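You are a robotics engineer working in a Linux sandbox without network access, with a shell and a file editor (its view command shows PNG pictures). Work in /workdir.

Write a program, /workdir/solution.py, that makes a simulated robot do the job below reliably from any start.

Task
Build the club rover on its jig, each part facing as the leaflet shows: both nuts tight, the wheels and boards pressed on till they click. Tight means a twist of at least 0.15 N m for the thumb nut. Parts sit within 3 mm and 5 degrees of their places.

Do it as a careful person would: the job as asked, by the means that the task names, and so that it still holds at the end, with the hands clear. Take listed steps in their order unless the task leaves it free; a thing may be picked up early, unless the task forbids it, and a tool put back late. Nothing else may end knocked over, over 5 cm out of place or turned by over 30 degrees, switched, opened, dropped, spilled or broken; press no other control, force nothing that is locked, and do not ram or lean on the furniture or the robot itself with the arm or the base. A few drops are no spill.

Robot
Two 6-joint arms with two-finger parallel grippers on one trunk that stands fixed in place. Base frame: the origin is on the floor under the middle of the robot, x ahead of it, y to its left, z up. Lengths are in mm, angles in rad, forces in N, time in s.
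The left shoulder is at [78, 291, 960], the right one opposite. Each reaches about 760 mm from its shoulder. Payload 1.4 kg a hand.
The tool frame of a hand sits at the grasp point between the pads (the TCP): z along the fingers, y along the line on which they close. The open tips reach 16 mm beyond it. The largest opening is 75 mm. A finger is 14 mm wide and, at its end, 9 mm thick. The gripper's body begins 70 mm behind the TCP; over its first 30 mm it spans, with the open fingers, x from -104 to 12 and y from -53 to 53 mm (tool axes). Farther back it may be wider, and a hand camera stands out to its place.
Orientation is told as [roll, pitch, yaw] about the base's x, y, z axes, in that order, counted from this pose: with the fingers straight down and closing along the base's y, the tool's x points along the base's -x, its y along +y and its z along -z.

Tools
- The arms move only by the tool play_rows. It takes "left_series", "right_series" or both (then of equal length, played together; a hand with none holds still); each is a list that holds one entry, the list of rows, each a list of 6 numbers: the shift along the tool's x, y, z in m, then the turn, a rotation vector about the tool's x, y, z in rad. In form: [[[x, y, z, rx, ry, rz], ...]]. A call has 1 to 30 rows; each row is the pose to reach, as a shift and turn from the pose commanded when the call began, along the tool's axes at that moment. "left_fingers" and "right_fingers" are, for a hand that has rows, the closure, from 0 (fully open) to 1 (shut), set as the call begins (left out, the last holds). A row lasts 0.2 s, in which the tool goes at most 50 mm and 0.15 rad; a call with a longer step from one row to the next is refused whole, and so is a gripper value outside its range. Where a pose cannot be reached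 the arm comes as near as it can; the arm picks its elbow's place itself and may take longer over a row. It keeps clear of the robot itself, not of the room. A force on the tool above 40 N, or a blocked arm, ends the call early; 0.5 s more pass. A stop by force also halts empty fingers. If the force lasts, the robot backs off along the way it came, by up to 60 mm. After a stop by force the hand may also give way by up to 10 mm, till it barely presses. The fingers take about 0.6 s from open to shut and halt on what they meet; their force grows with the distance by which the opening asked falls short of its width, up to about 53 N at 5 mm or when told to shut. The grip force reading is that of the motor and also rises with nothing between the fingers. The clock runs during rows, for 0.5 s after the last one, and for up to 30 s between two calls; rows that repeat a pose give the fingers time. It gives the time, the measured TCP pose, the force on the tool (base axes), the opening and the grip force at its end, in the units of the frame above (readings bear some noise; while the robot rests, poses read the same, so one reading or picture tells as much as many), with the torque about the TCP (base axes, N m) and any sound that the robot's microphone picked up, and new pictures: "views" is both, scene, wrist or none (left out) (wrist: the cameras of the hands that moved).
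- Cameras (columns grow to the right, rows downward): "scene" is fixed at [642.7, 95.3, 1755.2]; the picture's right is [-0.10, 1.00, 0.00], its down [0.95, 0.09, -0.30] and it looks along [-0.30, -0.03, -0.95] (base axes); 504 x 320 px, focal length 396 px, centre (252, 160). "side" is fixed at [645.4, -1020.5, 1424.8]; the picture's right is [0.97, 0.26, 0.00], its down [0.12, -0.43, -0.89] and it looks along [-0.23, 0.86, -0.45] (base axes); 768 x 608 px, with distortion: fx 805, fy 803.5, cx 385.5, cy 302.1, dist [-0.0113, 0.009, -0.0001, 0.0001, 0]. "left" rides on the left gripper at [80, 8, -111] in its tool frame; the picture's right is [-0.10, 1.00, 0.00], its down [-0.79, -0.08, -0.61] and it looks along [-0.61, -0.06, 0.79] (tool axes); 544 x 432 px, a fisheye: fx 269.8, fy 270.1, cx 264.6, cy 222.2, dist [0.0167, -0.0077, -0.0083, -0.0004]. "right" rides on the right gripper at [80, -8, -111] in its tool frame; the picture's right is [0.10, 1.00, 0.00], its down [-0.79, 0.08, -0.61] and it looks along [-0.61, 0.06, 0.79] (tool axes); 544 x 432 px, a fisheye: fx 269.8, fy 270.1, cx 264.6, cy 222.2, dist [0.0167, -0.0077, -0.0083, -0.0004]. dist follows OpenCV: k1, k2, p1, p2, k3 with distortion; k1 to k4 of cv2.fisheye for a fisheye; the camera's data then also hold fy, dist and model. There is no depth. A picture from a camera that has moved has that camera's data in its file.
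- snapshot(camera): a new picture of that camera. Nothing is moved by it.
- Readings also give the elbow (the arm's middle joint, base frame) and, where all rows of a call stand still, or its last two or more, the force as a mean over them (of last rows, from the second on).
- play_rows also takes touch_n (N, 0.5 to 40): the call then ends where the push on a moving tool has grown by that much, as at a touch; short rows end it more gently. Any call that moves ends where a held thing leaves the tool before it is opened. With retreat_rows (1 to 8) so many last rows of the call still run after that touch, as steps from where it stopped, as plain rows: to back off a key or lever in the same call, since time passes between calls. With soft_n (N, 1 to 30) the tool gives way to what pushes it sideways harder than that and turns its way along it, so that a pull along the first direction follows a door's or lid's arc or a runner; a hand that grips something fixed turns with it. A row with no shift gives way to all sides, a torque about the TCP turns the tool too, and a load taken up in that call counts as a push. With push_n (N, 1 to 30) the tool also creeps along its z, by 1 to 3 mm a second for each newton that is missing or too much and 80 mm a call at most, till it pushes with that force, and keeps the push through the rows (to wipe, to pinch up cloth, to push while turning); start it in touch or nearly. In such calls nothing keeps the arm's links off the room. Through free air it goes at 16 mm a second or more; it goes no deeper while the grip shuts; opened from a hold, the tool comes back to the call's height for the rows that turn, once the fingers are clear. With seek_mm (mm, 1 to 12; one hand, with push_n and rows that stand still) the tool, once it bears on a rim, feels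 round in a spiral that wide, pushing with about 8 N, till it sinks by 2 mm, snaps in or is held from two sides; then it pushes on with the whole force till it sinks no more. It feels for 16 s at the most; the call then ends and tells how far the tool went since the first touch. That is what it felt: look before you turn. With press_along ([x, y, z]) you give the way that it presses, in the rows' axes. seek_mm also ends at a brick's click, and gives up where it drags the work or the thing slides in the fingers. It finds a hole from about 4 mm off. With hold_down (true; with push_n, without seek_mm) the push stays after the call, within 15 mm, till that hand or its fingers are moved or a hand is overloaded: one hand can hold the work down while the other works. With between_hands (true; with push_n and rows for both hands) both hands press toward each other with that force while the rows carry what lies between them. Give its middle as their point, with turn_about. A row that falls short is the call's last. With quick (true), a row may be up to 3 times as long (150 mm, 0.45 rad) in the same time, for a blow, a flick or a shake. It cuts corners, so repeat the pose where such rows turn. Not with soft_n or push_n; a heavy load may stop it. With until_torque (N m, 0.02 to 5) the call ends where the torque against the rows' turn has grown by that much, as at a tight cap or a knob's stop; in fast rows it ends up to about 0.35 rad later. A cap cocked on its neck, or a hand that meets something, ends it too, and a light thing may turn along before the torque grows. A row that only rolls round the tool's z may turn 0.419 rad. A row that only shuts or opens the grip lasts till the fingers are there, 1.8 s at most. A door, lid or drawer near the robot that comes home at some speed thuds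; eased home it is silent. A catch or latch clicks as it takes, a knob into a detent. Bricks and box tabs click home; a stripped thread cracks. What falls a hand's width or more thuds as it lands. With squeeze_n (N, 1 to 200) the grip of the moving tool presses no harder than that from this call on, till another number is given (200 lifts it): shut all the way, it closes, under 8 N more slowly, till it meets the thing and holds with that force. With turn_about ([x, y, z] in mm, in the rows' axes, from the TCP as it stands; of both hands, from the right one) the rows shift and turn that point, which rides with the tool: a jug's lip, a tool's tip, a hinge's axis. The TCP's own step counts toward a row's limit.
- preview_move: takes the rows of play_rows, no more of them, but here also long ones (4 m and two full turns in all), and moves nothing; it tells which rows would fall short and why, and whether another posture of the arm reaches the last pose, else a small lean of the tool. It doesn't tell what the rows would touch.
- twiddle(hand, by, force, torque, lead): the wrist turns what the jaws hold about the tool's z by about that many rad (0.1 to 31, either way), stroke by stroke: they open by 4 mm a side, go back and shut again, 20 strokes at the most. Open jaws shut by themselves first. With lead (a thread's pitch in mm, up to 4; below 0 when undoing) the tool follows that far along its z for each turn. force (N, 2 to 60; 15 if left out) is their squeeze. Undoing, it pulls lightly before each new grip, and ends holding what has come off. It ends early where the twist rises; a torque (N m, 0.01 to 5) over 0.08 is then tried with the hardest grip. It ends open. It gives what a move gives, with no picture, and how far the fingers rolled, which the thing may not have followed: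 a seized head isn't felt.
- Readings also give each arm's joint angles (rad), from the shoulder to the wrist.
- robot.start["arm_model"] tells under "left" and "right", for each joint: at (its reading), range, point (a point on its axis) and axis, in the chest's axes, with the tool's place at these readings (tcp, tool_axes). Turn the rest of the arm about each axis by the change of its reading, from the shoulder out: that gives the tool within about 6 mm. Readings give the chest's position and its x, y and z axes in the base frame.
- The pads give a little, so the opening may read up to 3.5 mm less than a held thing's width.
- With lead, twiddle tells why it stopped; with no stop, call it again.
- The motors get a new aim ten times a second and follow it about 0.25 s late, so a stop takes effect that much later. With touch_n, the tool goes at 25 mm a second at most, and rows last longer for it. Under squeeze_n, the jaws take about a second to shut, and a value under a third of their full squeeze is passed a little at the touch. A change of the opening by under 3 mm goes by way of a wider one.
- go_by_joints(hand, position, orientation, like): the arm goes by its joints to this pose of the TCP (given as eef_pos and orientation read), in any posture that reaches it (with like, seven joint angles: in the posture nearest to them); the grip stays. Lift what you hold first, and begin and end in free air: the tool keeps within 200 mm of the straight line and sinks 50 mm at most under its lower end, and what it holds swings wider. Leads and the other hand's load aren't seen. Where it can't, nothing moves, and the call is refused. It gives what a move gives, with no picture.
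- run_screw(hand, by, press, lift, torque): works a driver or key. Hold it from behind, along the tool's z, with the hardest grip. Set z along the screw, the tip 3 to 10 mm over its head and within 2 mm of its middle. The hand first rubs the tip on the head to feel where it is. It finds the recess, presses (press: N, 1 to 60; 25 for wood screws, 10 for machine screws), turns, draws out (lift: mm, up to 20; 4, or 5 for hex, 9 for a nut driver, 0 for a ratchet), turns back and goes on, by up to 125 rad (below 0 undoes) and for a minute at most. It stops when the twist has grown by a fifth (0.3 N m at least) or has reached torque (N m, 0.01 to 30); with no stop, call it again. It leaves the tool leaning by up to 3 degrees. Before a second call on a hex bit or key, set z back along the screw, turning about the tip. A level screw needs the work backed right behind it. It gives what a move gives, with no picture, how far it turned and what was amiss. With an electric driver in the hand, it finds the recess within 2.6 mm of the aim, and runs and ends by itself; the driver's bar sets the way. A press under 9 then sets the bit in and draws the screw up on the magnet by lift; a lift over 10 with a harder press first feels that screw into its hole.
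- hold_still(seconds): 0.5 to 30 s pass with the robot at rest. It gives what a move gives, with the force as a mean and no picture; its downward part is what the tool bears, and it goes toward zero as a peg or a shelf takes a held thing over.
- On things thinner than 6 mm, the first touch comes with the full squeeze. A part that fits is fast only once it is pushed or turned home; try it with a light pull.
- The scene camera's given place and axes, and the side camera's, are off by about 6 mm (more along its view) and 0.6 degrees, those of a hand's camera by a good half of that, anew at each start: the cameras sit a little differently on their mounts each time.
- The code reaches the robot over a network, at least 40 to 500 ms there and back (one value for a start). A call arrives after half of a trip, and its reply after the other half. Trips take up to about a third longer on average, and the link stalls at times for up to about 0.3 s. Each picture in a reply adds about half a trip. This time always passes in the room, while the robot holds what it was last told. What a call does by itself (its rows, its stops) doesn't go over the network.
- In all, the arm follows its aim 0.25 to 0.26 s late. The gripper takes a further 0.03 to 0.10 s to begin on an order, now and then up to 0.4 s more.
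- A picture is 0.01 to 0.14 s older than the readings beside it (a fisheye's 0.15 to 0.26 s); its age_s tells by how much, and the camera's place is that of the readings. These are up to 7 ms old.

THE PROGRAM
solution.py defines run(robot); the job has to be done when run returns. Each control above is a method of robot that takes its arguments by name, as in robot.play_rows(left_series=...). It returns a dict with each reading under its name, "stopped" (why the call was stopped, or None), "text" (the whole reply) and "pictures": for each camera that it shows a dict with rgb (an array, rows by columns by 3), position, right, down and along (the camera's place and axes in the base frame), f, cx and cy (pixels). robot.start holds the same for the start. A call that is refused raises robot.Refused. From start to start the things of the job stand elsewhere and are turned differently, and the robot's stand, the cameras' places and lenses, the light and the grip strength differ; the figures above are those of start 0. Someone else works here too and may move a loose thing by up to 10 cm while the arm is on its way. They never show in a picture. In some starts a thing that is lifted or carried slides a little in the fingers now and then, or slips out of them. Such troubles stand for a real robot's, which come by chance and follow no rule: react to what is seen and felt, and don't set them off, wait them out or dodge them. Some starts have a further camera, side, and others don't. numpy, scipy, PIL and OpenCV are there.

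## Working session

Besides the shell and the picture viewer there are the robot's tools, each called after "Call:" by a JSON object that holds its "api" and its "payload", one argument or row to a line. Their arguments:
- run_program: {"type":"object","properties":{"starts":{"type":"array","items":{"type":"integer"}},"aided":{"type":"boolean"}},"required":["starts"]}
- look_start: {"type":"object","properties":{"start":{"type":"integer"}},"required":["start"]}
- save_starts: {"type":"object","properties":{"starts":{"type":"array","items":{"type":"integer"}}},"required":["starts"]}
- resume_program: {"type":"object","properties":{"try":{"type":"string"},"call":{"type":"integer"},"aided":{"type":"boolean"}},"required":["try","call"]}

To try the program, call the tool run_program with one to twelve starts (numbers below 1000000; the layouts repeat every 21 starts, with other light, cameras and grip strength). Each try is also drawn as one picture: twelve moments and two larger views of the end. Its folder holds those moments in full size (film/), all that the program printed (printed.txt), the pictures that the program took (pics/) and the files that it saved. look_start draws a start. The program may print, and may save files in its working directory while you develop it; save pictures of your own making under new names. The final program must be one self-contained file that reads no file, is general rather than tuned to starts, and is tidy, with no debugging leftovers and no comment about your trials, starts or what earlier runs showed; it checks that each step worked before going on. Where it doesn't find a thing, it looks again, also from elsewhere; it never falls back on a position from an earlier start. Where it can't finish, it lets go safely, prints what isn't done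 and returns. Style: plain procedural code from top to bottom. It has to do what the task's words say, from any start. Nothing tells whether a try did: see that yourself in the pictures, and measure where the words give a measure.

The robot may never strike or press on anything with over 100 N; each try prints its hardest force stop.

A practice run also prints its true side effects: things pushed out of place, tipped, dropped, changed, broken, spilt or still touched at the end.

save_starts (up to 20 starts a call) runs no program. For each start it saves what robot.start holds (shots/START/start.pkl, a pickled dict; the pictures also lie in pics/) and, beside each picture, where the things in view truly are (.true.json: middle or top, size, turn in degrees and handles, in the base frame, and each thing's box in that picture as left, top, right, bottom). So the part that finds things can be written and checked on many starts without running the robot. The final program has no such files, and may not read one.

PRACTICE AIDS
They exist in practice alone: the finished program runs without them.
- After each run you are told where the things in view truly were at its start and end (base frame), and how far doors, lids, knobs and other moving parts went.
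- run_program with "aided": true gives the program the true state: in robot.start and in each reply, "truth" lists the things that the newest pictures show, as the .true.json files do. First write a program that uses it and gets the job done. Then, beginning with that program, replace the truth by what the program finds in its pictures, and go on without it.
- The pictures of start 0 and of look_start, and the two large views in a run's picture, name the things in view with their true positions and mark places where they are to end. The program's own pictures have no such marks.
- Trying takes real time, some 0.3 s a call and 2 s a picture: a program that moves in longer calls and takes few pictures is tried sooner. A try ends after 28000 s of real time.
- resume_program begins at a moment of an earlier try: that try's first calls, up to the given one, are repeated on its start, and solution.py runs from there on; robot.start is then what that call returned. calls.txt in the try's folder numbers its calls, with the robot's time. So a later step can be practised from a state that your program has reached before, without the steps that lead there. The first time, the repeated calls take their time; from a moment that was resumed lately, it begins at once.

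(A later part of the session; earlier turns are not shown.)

```bash
cd /workdir; cat dev/src/k_handle.py
```

```text
# ---------------------------------------------------------------- picking up and laying down

def between_pads(grasp, tool):
    """The pose that a part takes in the hand: the pads set its side and two of its angles."""
    step = to_step(inverse(grasp) @ tool) * (1, 0, 1, 0, 1, 0)
    return inverse(grasp @ from_step(step))


def close_on(job, arm, part, move):
    """Brings the open fingers from their standoff round the part and shuts them. Gives the part's pose in the hand."""
    goal = part.pose @ move.grasp
    creep(job, arm, goal @ shift(0, 0, -14))
    for _ in range(4):
        hover(job, arm, goal, 1.1, 4)
        tool = inverse(part.pose) @ actual(job, arm)
        print(" close", rel(actual(job, arm), goal)[:3], rim_bite(part.kind, tool, move.true.grasp, move.true.width).round(1) if move.true else "", end=" ")  #dbg
        if move.true is None or part.kind.round_about is None or rim_bite(part.kind, tool, move.true.grasp, move.true.width) > 2.3:
            break
    else:
        raise Trouble(f"the fingers fall short of the {part.name}")
    stay(job, arm, 3 if move.true is None else 7, 0, squeeze_n=200 if move.true is None else 20)
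    print("gap", arm.gap, move.width)  #dbg
    true = move.true or move
    if not true.width - 5 < arm.gap < move.width + 2.5:
        raise Trouble(f"the {part.name} is not between the fingers")
    turned = np.clip((move.width - arm.gap) / max(move.width - true.width, 1), 0, 1)
    return between_pads(between(move.grasp, true.grasp, 11)[int(10 * turned)], tool)


def confirm_place(job, arm, part):
    """Looks whether the part still lies where the hand is about to reach for it, and how exactly."""
    view = hands_seen_from(job, look(job, arm))
    found = refit_lying(job, part, part.pose, [view] + part.views[:2])
    in_sight, edges, colour = presence(job, part, found.pose, view)
    print(" refit", round(found.score, 2), np.round([in_sight, edges, colour], 2), view.sure, rel(found.pose, part.pose), end="")  #dbg
    if in_sight > 0.5 and view.sure and (edges < 0.2 and colour < 0.8 or edges < 0.36 and edges * colour < 0.15):
        raise Trouble(f"the {part.name} is not where it was")
    if edges > 0.2:
        part.pose = found.pose


def lift_off(job, arm):
    """Lifts the held part off the bench, and draws it out from under the robot's plate if it lies there."""
    under = PLATE_FRONT + 15 - carry(job.jig @ arm.held.pose, arm.held.kind.shape.corners)[:, 0].min()
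    tool = commanded(job, arm)
    steps = [(0, 0), (0, 14), (max(under, 0) / 3, 22), (max(under, 0), 25)]
    follow(job, arm, [shift(out * job.jig[0, :3] + up * UP) @ tool for out, up in steps], 12)


def pick(job, part, move):
    arm = move.arm
    print("##", part.name, arm.hand, move.width, show(move.start @ move.grasp), f"LOOSE {move.spare:.1f}" if move.true else show(move.goal @ move.grasp) if hasattr(move, "goal") else "LIFT", round(move.cost, 1), "t", job.robot.last["time_s"])  #dbg
    part.pose, job.heard = move.start, []
    travel_to(job, arm, part.pose @ move.grasp @ shift(0, 0, -STANDOFF), opening_for(move.width))
    confirm_place(job, arm, part)
    arm.grip = close_on(job, arm, part, move)
    arm.held, arm.width, part.origin = part, (move.true or move).width, part.pose
    lose_sight_of(part)
    if way_to_go(job, part) is None:
        lift_off(job, arm)


def check_grip(job, arm, views, askew=False):
    if arm.gap < arm.width - 6:
        raise Trouble(f"the {arm.held.name} has slipped out")
    found = refit_widely(job, arm.held, arm.held.pose, views, 4, 0.2) if askew else refit_held(job, arm, views)
    grip = inverse(actual(job, arm)) @ found.pose
    print(" grip", round(found.score, 2), found.count, rel(grip, arm.grip))  #dbg
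    if found.score * found.count > 8:
        arm.grip, arm.held.pose = grip, found.pose


def hand_over(job, giver, move):
    """Holds the part out for the other hand, which takes it with the grasp of `move`."""
    part, taker = giver.held, move.arm
    park(job, taker)
    travel_to(job, giver, move.start @ inverse(giver.grip))
    check_grip(job, giver, [look(job, giver)])
    travel_to(job, taker, part.pose @ move.grasp @ shift(0, 0, -STANDOFF - 15), opening_for(move.width))
    for back in (STANDOFF, 24):
        creep(job, taker, part.pose @ move.grasp @ shift(0, 0, -back))
        found = refit_widely(job, part, part.pose, [hands_seen_from(job, look(job, taker))], 5, 0.04)
        print(" offered", round(found.score, 2), found.count, rel(found.pose, part.pose))  #dbg
        if found.score < 0.25:
            raise Trouble(f"the {taker.hand} hand does not see the {part.name} in the other")
        giver.grip, part.pose = inverse(actual(job, giver)) @ found.pose, found.pose
    taker.grip = close_on(job, taker, part, move)
    taker.held, taker.width = part, move.width
    release(job, giver, 8)
    park(job, giver)
    check_grip(job, taker, [look(job, taker)])


def relax(job, arm):
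    """Takes the load off the hand where it stands."""
    play(job, arm, np.linspace(aimed(arm), arm.q + arm.lead, 4)[1:])


def release(job, arm, most=26):
    """Opens the fingers, as far as there is room, and draws them back."""
    part, arm.held = arm.held, None
    tool, heights = actual(job, arm), height_map(job, [part])[0]
    room = [clearance(heights, tool, pad_points(arm.gap + more)) for more in range(0, most + 2, 2)]
    more = max(8, 2 * np.argmin(np.r_[room, -99] > min(room[0], 1) - 0.5) - 4)
    stay(job, arm, 3, min(75, arm.gap + more))
    for back in (12, STANDOFF):
        with suppress(Trouble):
            creep(job, arm, tool @ shift(0, 0, -back))
    return part


def lay_down(job, arm, pose):
    travel_to(job, arm, shift(0, 0, 20) @ pose @ inverse(arm.grip))
    check_grip(job, arm, [look(job, arm)])
    for height in (7, -0.5):
        creep(job, arm, shift(0, 0, height) @ pose @ inverse(arm.grip))
    arm.held.pose = pose
    lose_sight_of(release(job, arm, 16))


def put_aside(job, arm):
    """Lays the held part down on the mat as the grip allows, if possible so that it can go straight on to its place from there."""
    part, maps = arm.held, height_map(job, [arm.held])
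    held = Record(poses=inverse(arm.grip)[None], widths=np.array([arm.gap + 1]).round(), costs=np.zeros(1))
    stops, spots = list(set_downs(job, part, maps)), free_spots(job, part, maps)
    for axes, risk in ((part.origin[:3, :3], 9), (FINGERS_DOWN @ arm.grip[:3, :3], 25)):
        level = pose_of(axes, -axes @ part.kind.middle)
        level[2, 3] += MAT - carry(level, part.kind.shape.corners)[:, 2].min()
        stops += [(shift(*spot, 0) @ turn(2, yaw) @ level, risk) for spot in spots for yaw in np.arange(12) * np.pi / 6]
    options = {}
    for pose, risk in stops:
        for lift in (0, 3, 8, 14)[:2 if risk < 25 else 4]:
            cost, poses = grasp_costs(job, arm, held, shift(0, 0, lift) @ pose @ part.kind.turns, maps)
            options.setdefault(risk, []).extend([(risk + cost[0] + lift, poses[0])] * int(np.isfinite(cost[0])))
    grasps = some_grasps(grasps_for(part.kind), thinned(grasps_for(part.kind).costs, 500))
    to_go = next(for_both_arms(job, seat_costs, part, grasps, maps))

    def whole_cost(option):
        takes = next(for_both_arms(job, grasp_costs, grasps, option[1] @ part.kind.turns[::3], maps))
        return option[0] + min((takes + to_go).min(), 10 + 8 * np.isinf(takes).all() - 8 * np.isfinite(takes).mean())
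    cheapest = [option for alike in options.values() for option in sorted(alike, key=lambda option: option[0])[:12]]
    for _, pose in sorted(cheapest, key=whole_cost):
        if way_to(job, arm, solve(job, arm, shift(0, 0, 20) @ pose @ inverse(arm.grip))[0]) is not None:
            return lay_down(job, arm, pose)
    raise Trouble(f"there is no place to lay the {part.name} down")


def watch(job, arm, part):
    """The other hand's view of a part from the side while this hand works there, or None."""
    other, tool = job.arms[OTHER[arm.hand]], actual(job, arm)
    target = carry(part.pose, part.kind.middle)
    q, sights, fars = viewpoints(job, other, target, (180, 220, 260, 310, 370))
    free = np.flatnonzero(arms_apart(job, other, q, arm.q) > 48)
    q, sights, fars = q[free], sights[free], fars[free]
    own = unit(target - (tool @ mount_pose(arm))[:3, 3])
    scene = [(gripper(arm.gap), tool)] + known_parts(job, part)
    spots = carry(part.pose, part.kind.shape.corners[::len(part.kind.shape.corners) // 7]) * 0.9 + 0.1 * target
    hidden = np.mean([cast(scene, shift(spot), -sights)[0] < 500 for spot in spots], 0)
    cost = fars / 150 - 1.5 * norm(np.cross(sights, own)) + 0.15 * norm(q - other.q) + 2 * hidden + 3 * np.abs(sights[:, 2] + 0.6)
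    for index in np.argsort(cost)[:6]:
        if route(job, other, q[index]) is not None:
            print(" watch", fars[index], round(hidden[index], 1), sights[index].round(1), end="")  #dbg
            return look_from(job, other, q[index])
    return None


# ---------------------------------------------------------------- putting in

MOST_LEAD, MOST_PRESSES = 70.0, 4
FEELING_SPOTS = np.array([(radius * np.cos(2.4 * n), radius * np.sin(2.4 * n)) for n, radius in enumerate((0, 1.2, 1.2, 1.4, 1.6, 1.8))])


def way_left(job, arm, seat):
    """How far the held part still is from its seat, along its way in."""
    return (job.chassis @ seat - arm.held.pose)[:3, 3] @ arm.held.way


def on_way(job, arm, seat, left):
    """The tool's pose when the held part is still `left` mm from its seat, which is given in the chassis' frame."""
    return shift(-arm.held.way * left) @ job.chassis @ seat @ inverse(arm.grip)


def press(job, arm, tools, forces):
    """Plays tool poses while the soft joints press the held part on with these forces."""
    part = arm.held
    q = joints_for(job, arm, np.array(tools))
    give = [force_offset(job, arm, q[-1], carry(part.pose, part.plug), force) for force in np.eye(3)]
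    return play(job, arm, q + arm.lead + np.array(forces) @ give)


def is_in(job, arm, seat):
    return clicked(job) or way_left(job, arm, seat) < arm.held.stroke - arm.held.drop - arm.held.sink


def corner_first(job, arm, seat):
    """Dips one corner of the held part into its bay, slides it into the bay's corner and levels it there."""
    part, maps = arm.held, height_map(job, [arm.held])
    at_rim, options = on_way(job, arm, seat, part.stroke - part.drop), []
    for toward in np.array([(x, y, 0) for x in SIDES for y in SIDES[part.kind is MOTOR:]]):
        low = (at_rim @ arm.grip)[:3, 3] + (toward - UP) * part.foot
        slant = np.array([0, 0, 0, -0.065 * toward[1], 0.13 * toward[0], 0])
        deepest = shift(low - 3 * UP) @ from_step(slant) @ shift(-low) @ at_rim
        room = np.minimum([clearance(maps[1], deepest, pad_points(arm.gap)), clearance(maps[1], deepest, body_points(arm.gap)) - 4,
                           solve(job, arm, shift(7 * UP + 4 * toward) @ deepest)[1] * 60], 3)
        options.append((norm(low - at_rim[:3, 3]) / 30 - room.min() - 0.2 * room.sum(), toward, low, slant))
    _, toward, low, slant = min(options, key=lambda option: option[0])

    def tool(offset, share=1.0):
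        return shift(low + offset) @ from_step(share * slant) @ shift(-low) @ at_rim
    start, end = -toward * (2.5, 3.5, 0), 4 * toward
    hover(job, arm, tool(start + 4 * UP), (1.2, 1.8, 2), 3, arm.grip)
    print("  hover", toward[:2], rel(part.pose, tool(start + 4 * UP) @ arm.grip)[:3], end="")  #dbg
    offsets = np.r_[np.linspace(start + 4 * UP, start - 3 * UP, 6)[1:], np.linspace(start, end, 7)[1:] - 3 * UP]
    tools = [tool(offset) for offset in offsets] + [tool(end - (4 - share) * UP, share) for share in np.linspace(1, 0, 7)[1:]]
    press(job, arm, tools, np.outer([0, 0, 0, 0.8, 1.6] + [2] * 12, -UP))
    print(" level", rel(part.pose, job.chassis @ seat)[:3], end="")  #dbg
    there = (part.pose - at_rim @ arm.grip)[:3, 3] * (1, 1, 0) - 0.5 * toward
    press(job, arm, [tool(offset - 5.5 * UP, 0) for offset in np.linspace(end, there, 4)[1:]], [-2 * UP] * 3)
    print(" end", rel(part.pose, job.chassis @ seat), is_in(job, arm, seat))  #dbg
    return is_in(job, arm, seat)


def feel_in(job, arm, seat, aside):
    """Sets the held part on the rim of its place, a little `aside`, and feels about, pressing lightly, until it slips in."""
    part = arm.held
    rim, level = part.stroke - part.drop, part.way == 0
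    aim = shift(aside @ np.eye(3)[level]) @ seat
    hover(job, arm, on_way(job, arm, aim, rim + 3), np.where(level, 0.7, 1.5), 4, arm.grip @ shift(part.plug))
    print("  hover", rel(part.pose, job.chassis @ seat), end="")  #dbg
    press(job, arm, [on_way(job, arm, aim, rim + left) for left in (2, 1, 0, -1, -2, -3, -3)], np.outer((0, 0, 0, 0, 0.5, 1, 1.6), part.way))
    lead, drag, middle, spots = np.zeros(3), 2.0, carry(job.chassis @ seat, part.plug), list(FEELING_SPOTS[:5] @ np.eye(3)[level])
    for _ in range(9):
        print(" ", rel(part.pose, job.chassis @ seat)[:3], end="")  #dbg
        if is_in(job, arm, seat) or not spots:
            break
        way = unit((middle + spots[0] - carry(part.pose, part.plug)) * level)
        leads = np.linspace(lead, spots[0] + drag * way, 5)[1:]
        press(job, arm, [shift(step) @ on_way(job, arm, seat, rim - 3) for step in leads], [1.3 * part.way] * 4)
        short = (middle + spots[0] - carry(part.pose, part.plug)) @ way
        lead, drag, spots = leads[-1], np.clip(drag + 0.7 * short, 0.5, 9), spots[int(short < 2):]
    print(" ", is_in(job, arm, seat))  #dbg
    return is_in(job, arm, seat)


def push_home(job, arm, seat):
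    """Presses the held part home; a part that should click is pressed harder until it does. Tells whether it is home."""
    part = arm.held
    yielding = force_offset(job, arm, arm.q, carry(part.pose, part.plug), part.way)
    most = MOST_LEAD / apart(actual(job, arm), true_tool(job, arm, arm.q + yielding))[0]
    for force in np.unique(np.minimum(part.forces, most)):
        if clicked(job):
            break
        aside = (part.pose - job.chassis @ seat)[:3, 3] * (part.way == 0)
        goal = shift(0.7 * aside) @ on_way(job, arm, seat, -part.drop if part.clicks else 0)
        press(job, arm, [goal] * 3, np.outer((0.7, 0.85, 1), force * part.way))
        print("  push", round(force, 1), rel(part.pose, job.chassis @ seat)[:3], *job.heard, end="")  #dbg
    print()  #dbg
    return clicked(job) or not part.clicks


def clicked(job):
    """Whether the last thing heard since the part was taken was a click rather than a coming off."""
    return job.heard[-1:] == [1]


def measure(job, arm, watched):
    """Looks at the held part and the chassis with both hands' cameras."""
    views = [look(job, arm)] + ([hands_seen_from(job, look(job, job.arms[OTHER[arm.hand]]))] if watched else [])
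    refit_chassis(job, views)
    if arm.held is not None:
        check_grip(job, arm, views)
    return views


def off_home(job, part):
    """How far a part is from its place along its way in and across it, and by how many degrees it is turned."""
    homes = job.chassis @ part.home @ part.kind.turns
    angle = apart(homes, part.pose)[1].min()
    if part.kind.round_about is not None:
        angle = np.degrees(np.arccos(min(homes[0, :3, part.kind.round_about] @ part.pose[:3, part.kind.round_about], 1)))
    left = (homes[0] - part.pose)[:3, 3]
    return left @ part.way, norm(left * (part.way == 0)), angle


def way_to_go(job, part):
    """For a nut on its stud, a wheel on its shaft or a board in its socket, the way that is left. Else None."""
    along, across, angle = off_home(job, part)
    engaged = (part.clicks or part.kind is NUT) and -3 < along < part.stroke - 1.5 and across < 2.5 and angle < 8
    return along if engaged else None


def grip_higher(job, arm, seat):
    """Shifts the fingers up on a part that stands in its socket, if they would touch down before it is home."""
    pose, lacking = arm.held.pose, -clearance(height_map(job, [arm.held])[0], on_way(job, arm, seat, 0), pad_points(arm.gap))
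    print(" lacking", lacking)  #dbg
    if 1 < lacking < 9:
        stay(job, arm, 3, arm.gap + 5)
        hover(job, arm, shift(0, 0, lacking + 1.5) @ actual(job, arm), 1.2, 3)
        stay(job, arm, 3, 0)
        arm.grip = inverse(actual(job, arm)) @ pose


def put_in(job, arm, goal):
    """Brings the held part into its place, lets go and looks where it has come to rest."""
    part, seat, views = arm.held, inverse(job.chassis) @ goal, []
    part.turns = 0
    if way_to_go(job, part) is None:
        travel_to(job, arm, on_way(job, arm, seat, part.stroke - part.drop + 8))
        views = [look(job, arm)]
        check_grip(job, arm, views)
        views += [view for view in [watch(job, arm, part)] if view]
        refit_chassis(job, views)
        check_grip(job, arm, views)
        for attempt, aside in enumerate(FEELING_SPOTS[[0, 0, 1, 2, 3, 0, 4, 5]] * (1 + 0.3 * min(part.tries, 2))):
            if attempt:
                creep(job, arm, on_way(job, arm, seat, part.stroke - part.drop + 7))
                measure(job, arm, len(views) > 1)
            if corner_first(job, arm, seat) if part.foot else feel_in(job, arm, seat, aside):
                if push_home(job, arm, seat):
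                    break
                relax(job, arm)
                measure(job, arm, len(views) > 1)
                if (way_to_go(job, part) or 9) < 3.5:
                    break
                if part.kind is SONAR:
                    grip_higher(job, arm, seat)
        else:
            creep(job, arm, on_way(job, arm, seat, part.stroke - part.drop + 9))
            raise Trouble(f"the {part.name} does not go in")
    else:
        push_home(job, arm, seat)
    relax(job, arm)
    release(job, arm)
    part.pose = job.chassis @ shift(-part.way * 5 * (part.kind is NUT)) @ pose_of(seat[:3, :3], part.home[:3, 3])
    if part.kind is CLAMP:
        homes = job.chassis @ part.home @ part.kind.turns
        part.pose = homes[apart(homes, part.pose)[1].argmin()]
    part.fast = clicked(job)
    check_place(job, part, measure(job, arm, len(views) > 1))


def check_place(job, part, views):
    """Finds a part at or near its place and notes whether it is done.

    A part that is seen to be home, and gives no click however often it is pressed, has clicked unheard.
    """
    found = refit(job, part, part.pose, views)
    part.pose = found.pose
    lose_sight_of(part)
    along, across, angle = off_home(job, part)
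    print(" END", round(found.score, 2), np.round([along, across, angle], 1), "chassis", rel(job.chassis @ shift(0, 0, DECK), shift(0, 0, DECK))[[0, 1, 5]], job.heard)  #dbg
    part.plain = found.score > 0.3 and way_to_go(job, part) is not None
    if part.clicks:
        part.presses = (part.presses + 1) * (part.plain and along < 2)
        part.done = part.fast or part.presses >= MOST_PRESSES
    else:
        level = angle < (6.5 if part.kind is MOTOR else 4.5)
        part.done = (part.fast or part.kind is not NUT) and found.score > 0.25 and abs(along) < 2 and across < 2.6 and level
    if part.done and part.clicks:
        part.pose = job.chassis @ part.home


def fetch(job, part, move):
    """Takes a part from an awkward place to the open mat."""
    if move is None:
        raise Trouble(f"no hand can get at the {part.name}")
    pick(job, part, move)
    check_grip(job, move.arm, [look(job, move.arm)], askew=move.true is not None)
    put_aside(job, move.arm)


def move_part(job, part):
    """Takes a part to its place, or to where it can be grasped better."""
    move = plan_move(job, part)
    if move is None:
        return fetch(job, part, plan_fetch(job, part))
    pick(job, part, move)
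    if move.taker is not None:
        print("## over to", move.taker.width, show(move.taker.start @ move.taker.grasp), show(move.taker.goal @ move.taker.grasp))  #dbg
        hand_over(job, move.arm, move.taker)
        move = move.taker
    if move.final:
        put_in(job, move.arm, move.goal)
    else:
        lay_down(job, move.arm, move.goal)
```

```bash
cd /workdir; cat dev/src/m_main.py dev/src/j_plan.py
```

```text
# ---------------------------------------------------------------- the job

TRIES = 10


def draw_back(job, arm):
    """Takes a hand a little way back and up from whatever it is near."""
    regain_aim(job, arm)
    tool = actual(job, arm)
    if clearance(height_map(job, [arm.held])[2], tool, hand_points(arm)) < 15:
        back = -arm.held.way * 14 if arm.held is not None and way_to_go(job, arm.held) is not None else -tool[:3, 2] * 20
        for step in (back, back + 15 * UP):
            with suppress(Trouble):
                creep(job, arm, shift(step) @ tool, 5)


def recover(job):
    """Gets both hands empty and clear after something went wrong."""
    for arm in sorted(job.arms.values(), key=lambda arm: arm.held is not None):
        with suppress(Trouble):
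            if arm.held is not None and arm.gap < arm.width - 6:
                part, arm.held = arm.held, None
                lose_sight_of(part)
                part.pose, part.spot[2] = None, MAT + 10
            elif arm.held is not None and way_to_go(job, arm.held) is not None:
                relax(job, arm)
                release(job, arm)
            elif arm.held is None:
                stay(job, arm, 2, min(75, max(arm.gap + 6, 20)))
            draw_back(job, arm)
            if arm.held is not None:
                put_aside(job, arm)
        if arm.held is not None:
            with suppress(Trouble):
                release(job, arm)


def set_back(job, part, trouble):
    print(f"{trouble}; trying again")
    part.tries += 1
    recover(job)
    lose_sight_of(part)


def clear_the_way(job, part):
    """Takes away the loose parts that lie where this one has to pass on its way in."""
    way_in = job.chassis @ between(part.home, shift(-part.way * (part.stroke + 14)) @ part.home, 6)
    for other in job.parts:
        if other is not part and not other.done and other.pose is not None and way_to_go(job, other) is None:
            if distance_to(part.kind.shape, carry(inverse(way_in) @ other.pose, other.kind.shape.points[::7])).min() < 8:
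                locate(job, other)
                fetch(job, other, plan_fetch(job, other))


def build_in(job, part):
    """Works on a part until it is in its place."""
    for _ in range(TRIES):
        try:
            clear_the_way(job, part)
            locate(job, part)
            if part.kind is NUT and way_to_go(job, part) is not None:
                tighten(job, part)
            else:
                move_part(job, part)
        except (Trouble, ValueError) as trouble:
            isinstance(trouble, Trouble) or __import__("traceback").print_exc(file=__import__("sys").stdout)  #dbg
            set_back(job, part, trouble)
        if part.done:
            return
    raise Trouble(f"the {part.name} could not be built in")


def press_again(job):
    """If something was heard to come off, presses the wheels and boards in turn till as many have clicked as are on."""
    fitted = [part for part in job.parts if part.clicks and part.done]
    for part in fitted[-2::-1] + fitted[::-1]:
        if job.clicks >= len(fitted):
            break
        move = plan_move(job, part)
        if move is not None and move.final and move.taker is None:
            print("PRESS AGAIN", job.clicks, len(fitted))  #dbg
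            part.done, part.presses = False, MOST_PRESSES - 1
            build_in(job, part)
    job.clicks = len(fitted)


def barred_later(job, number):
    """Whether a part is harder to get at once the parts before it are built in than it is now."""
    built = [Record(**{**vars(part), "pose": part.home}) for part in job.parts[:number]]
    later = plan_fetch(Record(**{**vars(job), "parts": built + job.parts[number:]}), job.parts[number])
    now = plan_fetch(job, job.parts[number]) if later is None or later.true is not None else None
    return now is not None and (later is None or now.cost < later.cost - 0.5)


def fetch_early(job):
    """Takes to the open mat those parts which the half-built rover would bar the hands from."""
    for number, part in enumerate(job.parts):
        for _ in range(3):
            try:
                if part.pose is None:
                    locate(job, part)
                if not barred_later(job, number):
                    break
                locate(job, part)
                fetch(job, part, plan_fetch(job, part))
            except (Trouble, ValueError) as trouble:
                isinstance(trouble, Trouble) or __import__("traceback").print_exc(file=__import__("sys").stdout)  #dbg
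                set_back(job, part, trouble)


def look_round(job):
    """Learns how the arms stand and where the parts lie."""
    for arm in job.arms.values():
        park(job, arm)
    views = survey(job, bench_points())
    for arm in job.arms.values():
        calibrate_mount(arm, [view for view in views if view.hand == arm.hand])
    find_leaflet(job, views)
    find_parts(job, views)
    for part in job.parts:
        if part.pose is None:
            with suppress(Trouble):
                locate(job, part)


def run(robot):
    job = start_job(robot)
    try:
        look_round(job)
        fetch_early(job)
        for part in job.parts:
            build_in(job, part)
            press_again(job)
    except Exception as trouble:
        print(f"Giving up: {trouble}.")
        recover(job)
    for arm in job.arms.values():
        with suppress(Trouble):
            park(job, arm)
    missing = [part.name for part in job.parts if not part.done]
    print("Not done: " + ", ".join(missing) + "." if missing else "The rover is built.")


# ---------------------------------------------------------------- choosing grasps

def grasps_for(kind):
    if kind.grasps is None:
        kind.grasps = grasps_of(kind.shape, kind.pinches)
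    return kind.grasps


def some_grasps(grasps, chosen):
    return Record(poses=grasps.poses[chosen], widths=grasps.widths[chosen], costs=grasps.costs[chosen])


def seat_costs(job, arm, part, grasps, maps):
    """For each grasp the cost of bringing the part into its place, and the part's pose there.

    The part goes the last `drop` mm without the fingers needing room. The clamp's holes allow a slant.
    """
    slants = np.array((0, 4, -4, 8, -8) if part.kind is CLAMP else (0,))
    seats = job.chassis @ shift(-part.way * part.drop) @ part.home @ turn(0, np.radians(slants))[:, None] @ part.kind.turns
    seats = seats.reshape(-1, 4, 4)
    sunk = shift(1.5 * part.way - 2.5 * UP) if part.kind is WHEEL or part.kind is SONAR else EYE
    cost = grasp_table(job, arm, grasps, sunk @ seats, maps, 2, -part.way * (part.stroke + 8 - part.drop))[0]
    cost += np.repeat(np.abs(slants) / 8, len(part.kind.turns))[:, None]
    return cost.min(0), seats[cost.argmin(0)]


def free_spots(job, part, maps):
    """A few well separated spots on the mat where there is room to lay the part down, out of the wheels' way, the best first."""
    free = (maps[1] < MAT + 1) & (maps[0] > MAT - 0.01)
    room = cv2.distanceTransform(free.astype(np.uint8), cv2.DIST_L2, 3)
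    spots = np.mgrid[-330:331:10, -140:121:10].reshape(2, -1).T
    spare = room[spots[:, 1] - MAP_CORNER[1], spots[:, 0] - MAP_CORNER[0]] - part.kind.radius
    feet = carry(inverse(job.jig), np.array(list(ARM_FOOT.values())))[:, :2]
    awkward = np.abs(norm(spots[:, None] - feet) - 400)
    spare[(np.abs(spots[:, 0]) < 130 + part.kind.radius) & (spots[:, 1] > 25 - part.kind.radius)] = 0
    cost = np.where(spare > 4, awkward.min(1) / 100 + awkward.max(1) / 200 - np.minimum(spare, 30) / 20, np.inf)
    chosen = []
    while np.isfinite(cost.min()) and len(chosen) < 4:
        chosen.append(spots[cost.argmin()])
        cost[norm(spots - chosen[-1]) < 90] = np.inf
    return chosen


def set_downs(job, part, maps):
    """Poses in which the part may be laid down on the way, each with a cost for the chance that it topples."""
    for spot in free_spots(job, part, maps):
        for rest in part.kind.rests:
            if rest.tipping > 9:
                round_on_top = part.kind.round_about is not None and abs(rest.pose[2, part.kind.round_about]) > 0.9
                for yaw in range(0, 1 if round_on_top else 360, 30):
                    yield shift(*spot, MAT) @ turn(2, np.radians(yaw)) @ rest.pose, 3 + 12 / rest.tipping


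def thinned(cost, count):
    """Indices of the cheapest few grasps and of an even choice among the other possible ones."""
    possible = np.flatnonzero(np.isfinite(cost))
    return np.r_[possible[np.argsort(cost[possible])[:count // 4]], possible[::len(possible) // count + 1]]


def meeting_poses(job):
    """Poses of a part, turned every way, low over the bench between the two arms."""
    poses = np.tile(EYE, (1500, 1, 1))
    poses[:, :3, :3] = Rotation.random(len(poses), random_state=0).as_matrix()
    poses[:, :3, 3] = carry(inverse(job.jig), np.array([(420, 0, 880), (480, 0, 890), (390, 0, 900)]))[np.arange(len(poses)) % 3]
    return poses


def hands_apart(giving, width, takings, widths):
    """The least distance between a gripper on a part and another one at each of these grasps, also while that one comes."""
    space = np.zeros(len(takings))
    for other in np.unique(widths):
        points = np.r_[pad_points(other + 10)[::2], pad_points(other, False)[:40], body_points(other + 10)[::2]]
        poses = inverse(giving) @ takings[widths == other]
        poses = np.float32([poses, shift(0, 0, 14) @ poses, poses @ shift(0, 0, -14)])
        space[widths == other] = distance_to_gripper(carry(poses, np.float32(points)), width).min((0, 2))
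    return space


def meeting_room(job, arm, tools):
    """The room that an arm has to its limits at these poses in the air and on the way to them."""
    room = np.minimum(solve(job, arm, tools)[1], solve(job, arm, tools @ shift(0, 0, -STANDOFF - 20))[1])
    return np.where(tools[..., 2, 2] < 0.1, room, 0)


def meeting_ease(job, giver, giving, taking, poses, maps):
    """How well two hands can hold a part at each of these poses: the least of their margins, 1 being ample."""
    taker = job.arms[OTHER[giver.hand]]
    holds = (giver, poses @ giving), (taker, poses @ taking)
    q, other_q = [solve(job, arm, tools)[0] for arm, tools in holds]
    margins = [meeting_room(job, arm, tools) / 0.6 for arm, tools in holds]
    margins += [clearance(maps[2], tools, body_points(40)[::2]) / 70 for _, tools in holds]
    margins += [arms_apart(job, giver, q, other_q, ARM_BALLS) / 70, arms_apart(job, taker, other_q, q, ARM_BALLS) / 70]
    return np.min(margins, 0)


def best_meeting(job, giver, giving, taking, pose, maps):
    random = np.random.default_rng(0)
    for size in np.geomspace(1, 0.3, 6):
        steps = random.normal(0, size, (100, 6)) * (25, 25, 25, 0.15, 0.15, 0.15)
        tried = pose @ np.array([EYE] + [from_step(step) for step in steps])
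        ease = meeting_ease(job, giver, giving, taking, tried, maps)
        pose = tried[(np.minimum(ease, 0.9) - tried[:, 2, 3] / 600).argmax()]
    return pose


def hand_overs(job, giver, grasps, givings, to_go, maps):
    """For grasps of one hand, the cheapest way on by the other hand: cost, the other's grasp, and where they meet."""
    meetings, takings = meeting_poses(job), np.unique(thinned(to_go, 50))
    taken = some_grasps(grasps, takings)
    their_room = meeting_room(job, job.arms[OTHER[giver.hand]], meetings[:, None] @ taken.poses)
    for index in givings if len(takings) else ():
        giving = grasps.poses[index]
        room = np.minimum(meeting_room(job, giver, meetings @ giving)[:, None], their_room)
        space = hands_apart(giving, grasps.widths[index], taken.poses, taken.widths)
        cost = to_go[takings] + 2 * taken.poses[:, :3, 2] @ giving[:3, 2] + np.maximum(9 - space, 0) / 2 + 0.4 / np.maximum(room.max(0), 0.1)
        cost[(space < 2) | (room.max(0) < 0.15)] = np.inf
        for choice in np.argsort(cost)[:min(3, np.isfinite(cost).sum())]:
            poses = meetings[np.argsort(-room[:, choice])[:8]]
            ease = meeting_ease(job, giver, giving, taken.poses[choice], poses, maps)
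            if ease.max() > 0.25:
                yield index, cost[choice] + 4, takings[choice], poses[ease.argmax()]
                break


def for_both_arms(job, costs, *arguments):
    """A table of costs and one of poses, a row for each arm."""
    return map(np.array, zip(*[costs(job, arm, *arguments) for arm in job.arms.values()]))


def plan_move(job, part):
    """The next move with a part: which arm takes it how, who takes it over, and where it goes. None if there is none.

    The move is final if it ends at the part's place. Otherwise the part is laid down to be grasped anew.
    """
    maps, grasps, turns = height_map(job, [part]), grasps_for(part.kind), part.kind.turns
    takes, lying = for_both_arms(job, grasp_costs, grasps, part.pose @ turns, maps)
    to_go, goals = for_both_arms(job, seat_costs, part, grasps, maps)
    takes += np.random.default_rng(part.tries).random(takes.shape) * min(part.tries, 3) * 0.4
    final, passed_to = np.ones(to_go.shape, bool), np.full(to_go.shape, -1)
    if (takes + to_go).min() > 7.5 and np.isfinite(takes).any():
        chosen = np.unique(np.concatenate([thinned(cost, 70) for cost in (*takes, *to_go, grasps.costs)]))
        grasps = some_grasps(grasps, chosen)
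        takes, lying, to_go, goals, final, passed_to = [table[:, chosen] for table in (takes, lying, to_go, goals, final, passed_to)]
        stops = [(*for_both_arms(job, grasp_costs, grasps, pose @ turns, maps), risk) for pose, risk in set_downs(job, part, maps)]
        direct, seats = to_go.copy(), goals.copy()
        for givings in (takes + np.inf, takes, np.min([takes] + [stop[0] for stop in stops], 0)):
            for hand, arm in enumerate(job.arms.values()):
                for index, cost, taking, pose in hand_overs(job, arm, grasps, np.unique(thinned(givings[hand], 60)), direct[1 - hand], maps):
                    if cost < to_go[hand, index]:
                        to_go[hand, index], goals[hand, index], passed_to[hand, index] = cost, pose, taking
            for cost, poses, risk in stops * 3:
                through = cost + (cost + to_go).min() + risk
                better = through < to_go
                to_go[better], goals[better], final[better], passed_to[better] = through[better], poses[better], False, -1
            if (takes + to_go).min() < 12:
                break
    hand, index = np.unravel_index((takes + to_go).argmin(), takes.shape)
    if not np.isfinite(to_go[hand, index]) or takes[hand, index] > 4.5:
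        return None
    move = Record(arm=job.arms[HANDS[hand]], grasp=grasps.poses[index], width=grasps.widths[index], start=lying[hand, index],
                  goal=goals[hand, index], final=final[hand, index], taker=None, true=None)
    move.cost = (takes + to_go).min()  #dbg
    taking = passed_to[hand, index]
    if taking >= 0:
        move.goal = best_meeting(job, move.arm, move.grasp, grasps.poses[taking], move.goal, maps)
        move.taker = Record(arm=job.arms[HANDS[1 - hand]], grasp=grasps.poses[taking], width=grasps.widths[taking], start=move.goal,
                            goal=seats[1 - hand, taking], final=True, true=None)
    return move


# ---------------------------------------------------------------- parts that lie awkwardly

MOST_SKEW = np.radians(36)


@lru_cache(None)
def close_hull(hand, gap):
    """Points on a gripper's body and on the very barrel of its camera."""
    body, barrel = body_points(gap), rod("grey", 2, (0, 0), (-26, 21), (2, 21), sides=8)
    return np.r_[body[body[:, 0] < 60], carry(shift(80, 8 if hand == "left" else -8, -111) @ turn(1, -0.657), barrel.corners)]


def pinched_span(points, inset):
    """Where points, given in the tool's frame, begin and end between fingers that are taken as `inset` smaller all round."""
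    x, y, z = np.moveaxis(points, -1, 0)
    between_fingers = (z < 16 - inset) & (x < 7 - inset) & (x > np.minimum(1.2 * z - 20, -7) + inset)
    return np.where(between_fingers, y, 99).min(1), np.where(between_fingers, y, -99).max(1)


def skin_of(kind):
    return np.float32(np.r_[appearances(kind)[0].reshape(-1, 3)[::53], kind.shape.points[::len(kind.shape.points) // 400 + 1]])


def rim_bite(kind, poses, true_poses, widths):
    """How far within the pads' outline a round part has the two opposite spots where it is to be pinched. Else it squirts out."""
    x, _, z = np.moveaxis(carry(np.float32(inverse(poses)), skin_of(kind)), -1, 0)
    within = np.min([16 - z, 7 - x, 0.7 * (x - np.minimum(1.2 * z - 20, -7))], 0)
    across = carry(np.float32(inverse(true_poses)), skin_of(kind))[..., 1]
    return np.min([np.where(side * across > np.array(widths)[..., None] / 2 - 0.15, within, -20).max(-1) for side in SIDES], 0)


def rate_askew(job, arm, part, true, skews, maps):
    """For true grasps changed by small steps: the new grasps, their widths, and how many mm they have to spare."""
    poses = np.tile(EYE, (len(skews), 1, 1))
    poses[:, :3, :3], poses[:, :3, 3] = Rotation.from_rotvec(skews[:, 3:]).as_matrix(), skews[:, :3]
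    poses = true.poses @ poses
    local = carry(np.float32(inverse(poses)), skin_of(part.kind))
    low, high = pinched_span(local, -2)
    poses[:, :3, 3] += poses[:, :3, 1] * (low + high)[:, None] / 2
    widths, tools = np.clip(np.ceil((high - low) / 2) * 2, 4, 70), part.pose @ poses
    bite = sum(np.clip(np.diff(pinched_span(local, inset), axis=0)[0] - true.widths + 4, -2, 2) for inset in (2, 3.5, 5)) / 2 + 1.5
    if part.kind.round_about is not None:
        bite = np.minimum(bite, rim_bite(part.kind, poses, true.poses, true.widths) - 3)
    q, reach = solve(job, arm, np.array([tools, shift(0, 0, 25) @ tools, tools @ shift(0, 0, -STANDOFF)]))
    reach = np.minimum((reach - 0.04) * 100, wrist_room(job, arm, q, maps[1]) - 8).min(0)
    spare = np.min([bite, reach, 68 - high + low, local[..., 2].min(1) + 38, (MOST_SKEW - norm(skews[:, 3:])) * 40], 0)
    for width in np.unique(widths):
        chosen, gap = widths == width, min(width + 6, 75)
        spare[chosen] = np.min([spare[chosen], clearance(maps[1], tools[chosen], close_hull(arm.hand, gap)) - 0.5,
                                2 * clearance(maps[0], tools[chosen], pad_points(gap)) + 1], 0)
    return poses, widths, spare


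def plan_askew(job, part, maps):
    """A grasp that misses a pinch's direction by some degrees, or None. It serves to lift a part that no true grasp reaches."""
    grasps, random, options = grasps_for(part.kind), np.random.default_rng(part.tries), []
    grasps = Record(poses=(part.kind.turns[:, None] @ grasps.poses).reshape(-1, 4, 4), widths=np.tile(grasps.widths, len(part.kind.turns)))
    downward = np.flatnonzero((part.pose @ grasps.poses)[:, 2, 2] < -0.3)
    for arm in job.arms.values():
        index, skews = random.choice(downward, 5000), np.zeros((5000, 6))
        for size in np.geomspace(1, 0.1, 9):
            skews += random.normal(0, size, skews.shape) * (3, 0, 2, 0.3, 0.15, 0.3)
            true = Record(poses=grasps.poses[index], widths=grasps.widths[index])
            poses, widths, spare = rate_askew(job, arm, part, true, skews, maps)
            slope = np.abs((part.pose @ poses)[:, 2, 1])
            best = np.argsort(4 * slope + 2 * norm(skews[:, 3:]) + np.maximum(norm(skews[:, :3]) - 5, 0) - spare)[:int(20 + 100 * size)]
            options.append(Record(arm=arm, grasp=poses[best[0]], width=widths[best[0]], start=part.pose, spare=spare[best[0]],
                                  true=Record(grasp=true.poses[best[0]], width=true.widths[best[0]]),
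                                  cost=9 - spare[best[0]] + 4 * slope[best[0]] + 2 * norm(skews[best[0], 3:])))
            index, skews = [np.repeat(table[best], 800 // len(best), 0) for table in (index, skews)]
    job.askew = max(options, key=lambda option: option.spare)  #dbg
    return min((option for option in options if option.spare > -2), key=lambda option: option.cost, default=None)


def plan_fetch(job, part):
    """The surest grasp, true or else askew, to lift a part from where it lies, wherever it may go then. None if there is none."""
    maps, grasps = height_map(job, [part]), grasps_for(part.kind)
    costs, lying = for_both_arms(job, grasp_costs, grasps, part.pose @ part.kind.turns, maps, 4)
    costs += np.random.default_rng(part.tries).random(costs.shape) * min(part.tries, 3) * 0.3
    hand, index = np.unravel_index(costs.argmin(), costs.shape)
    if costs.min() > 4.5:
        return plan_askew(job, part, maps)
    return Record(arm=job.arms[HANDS[hand]], grasp=grasps.poses[index], width=grasps.widths[index], start=lying[hand, index],
                  true=None, cost=costs.min())
```

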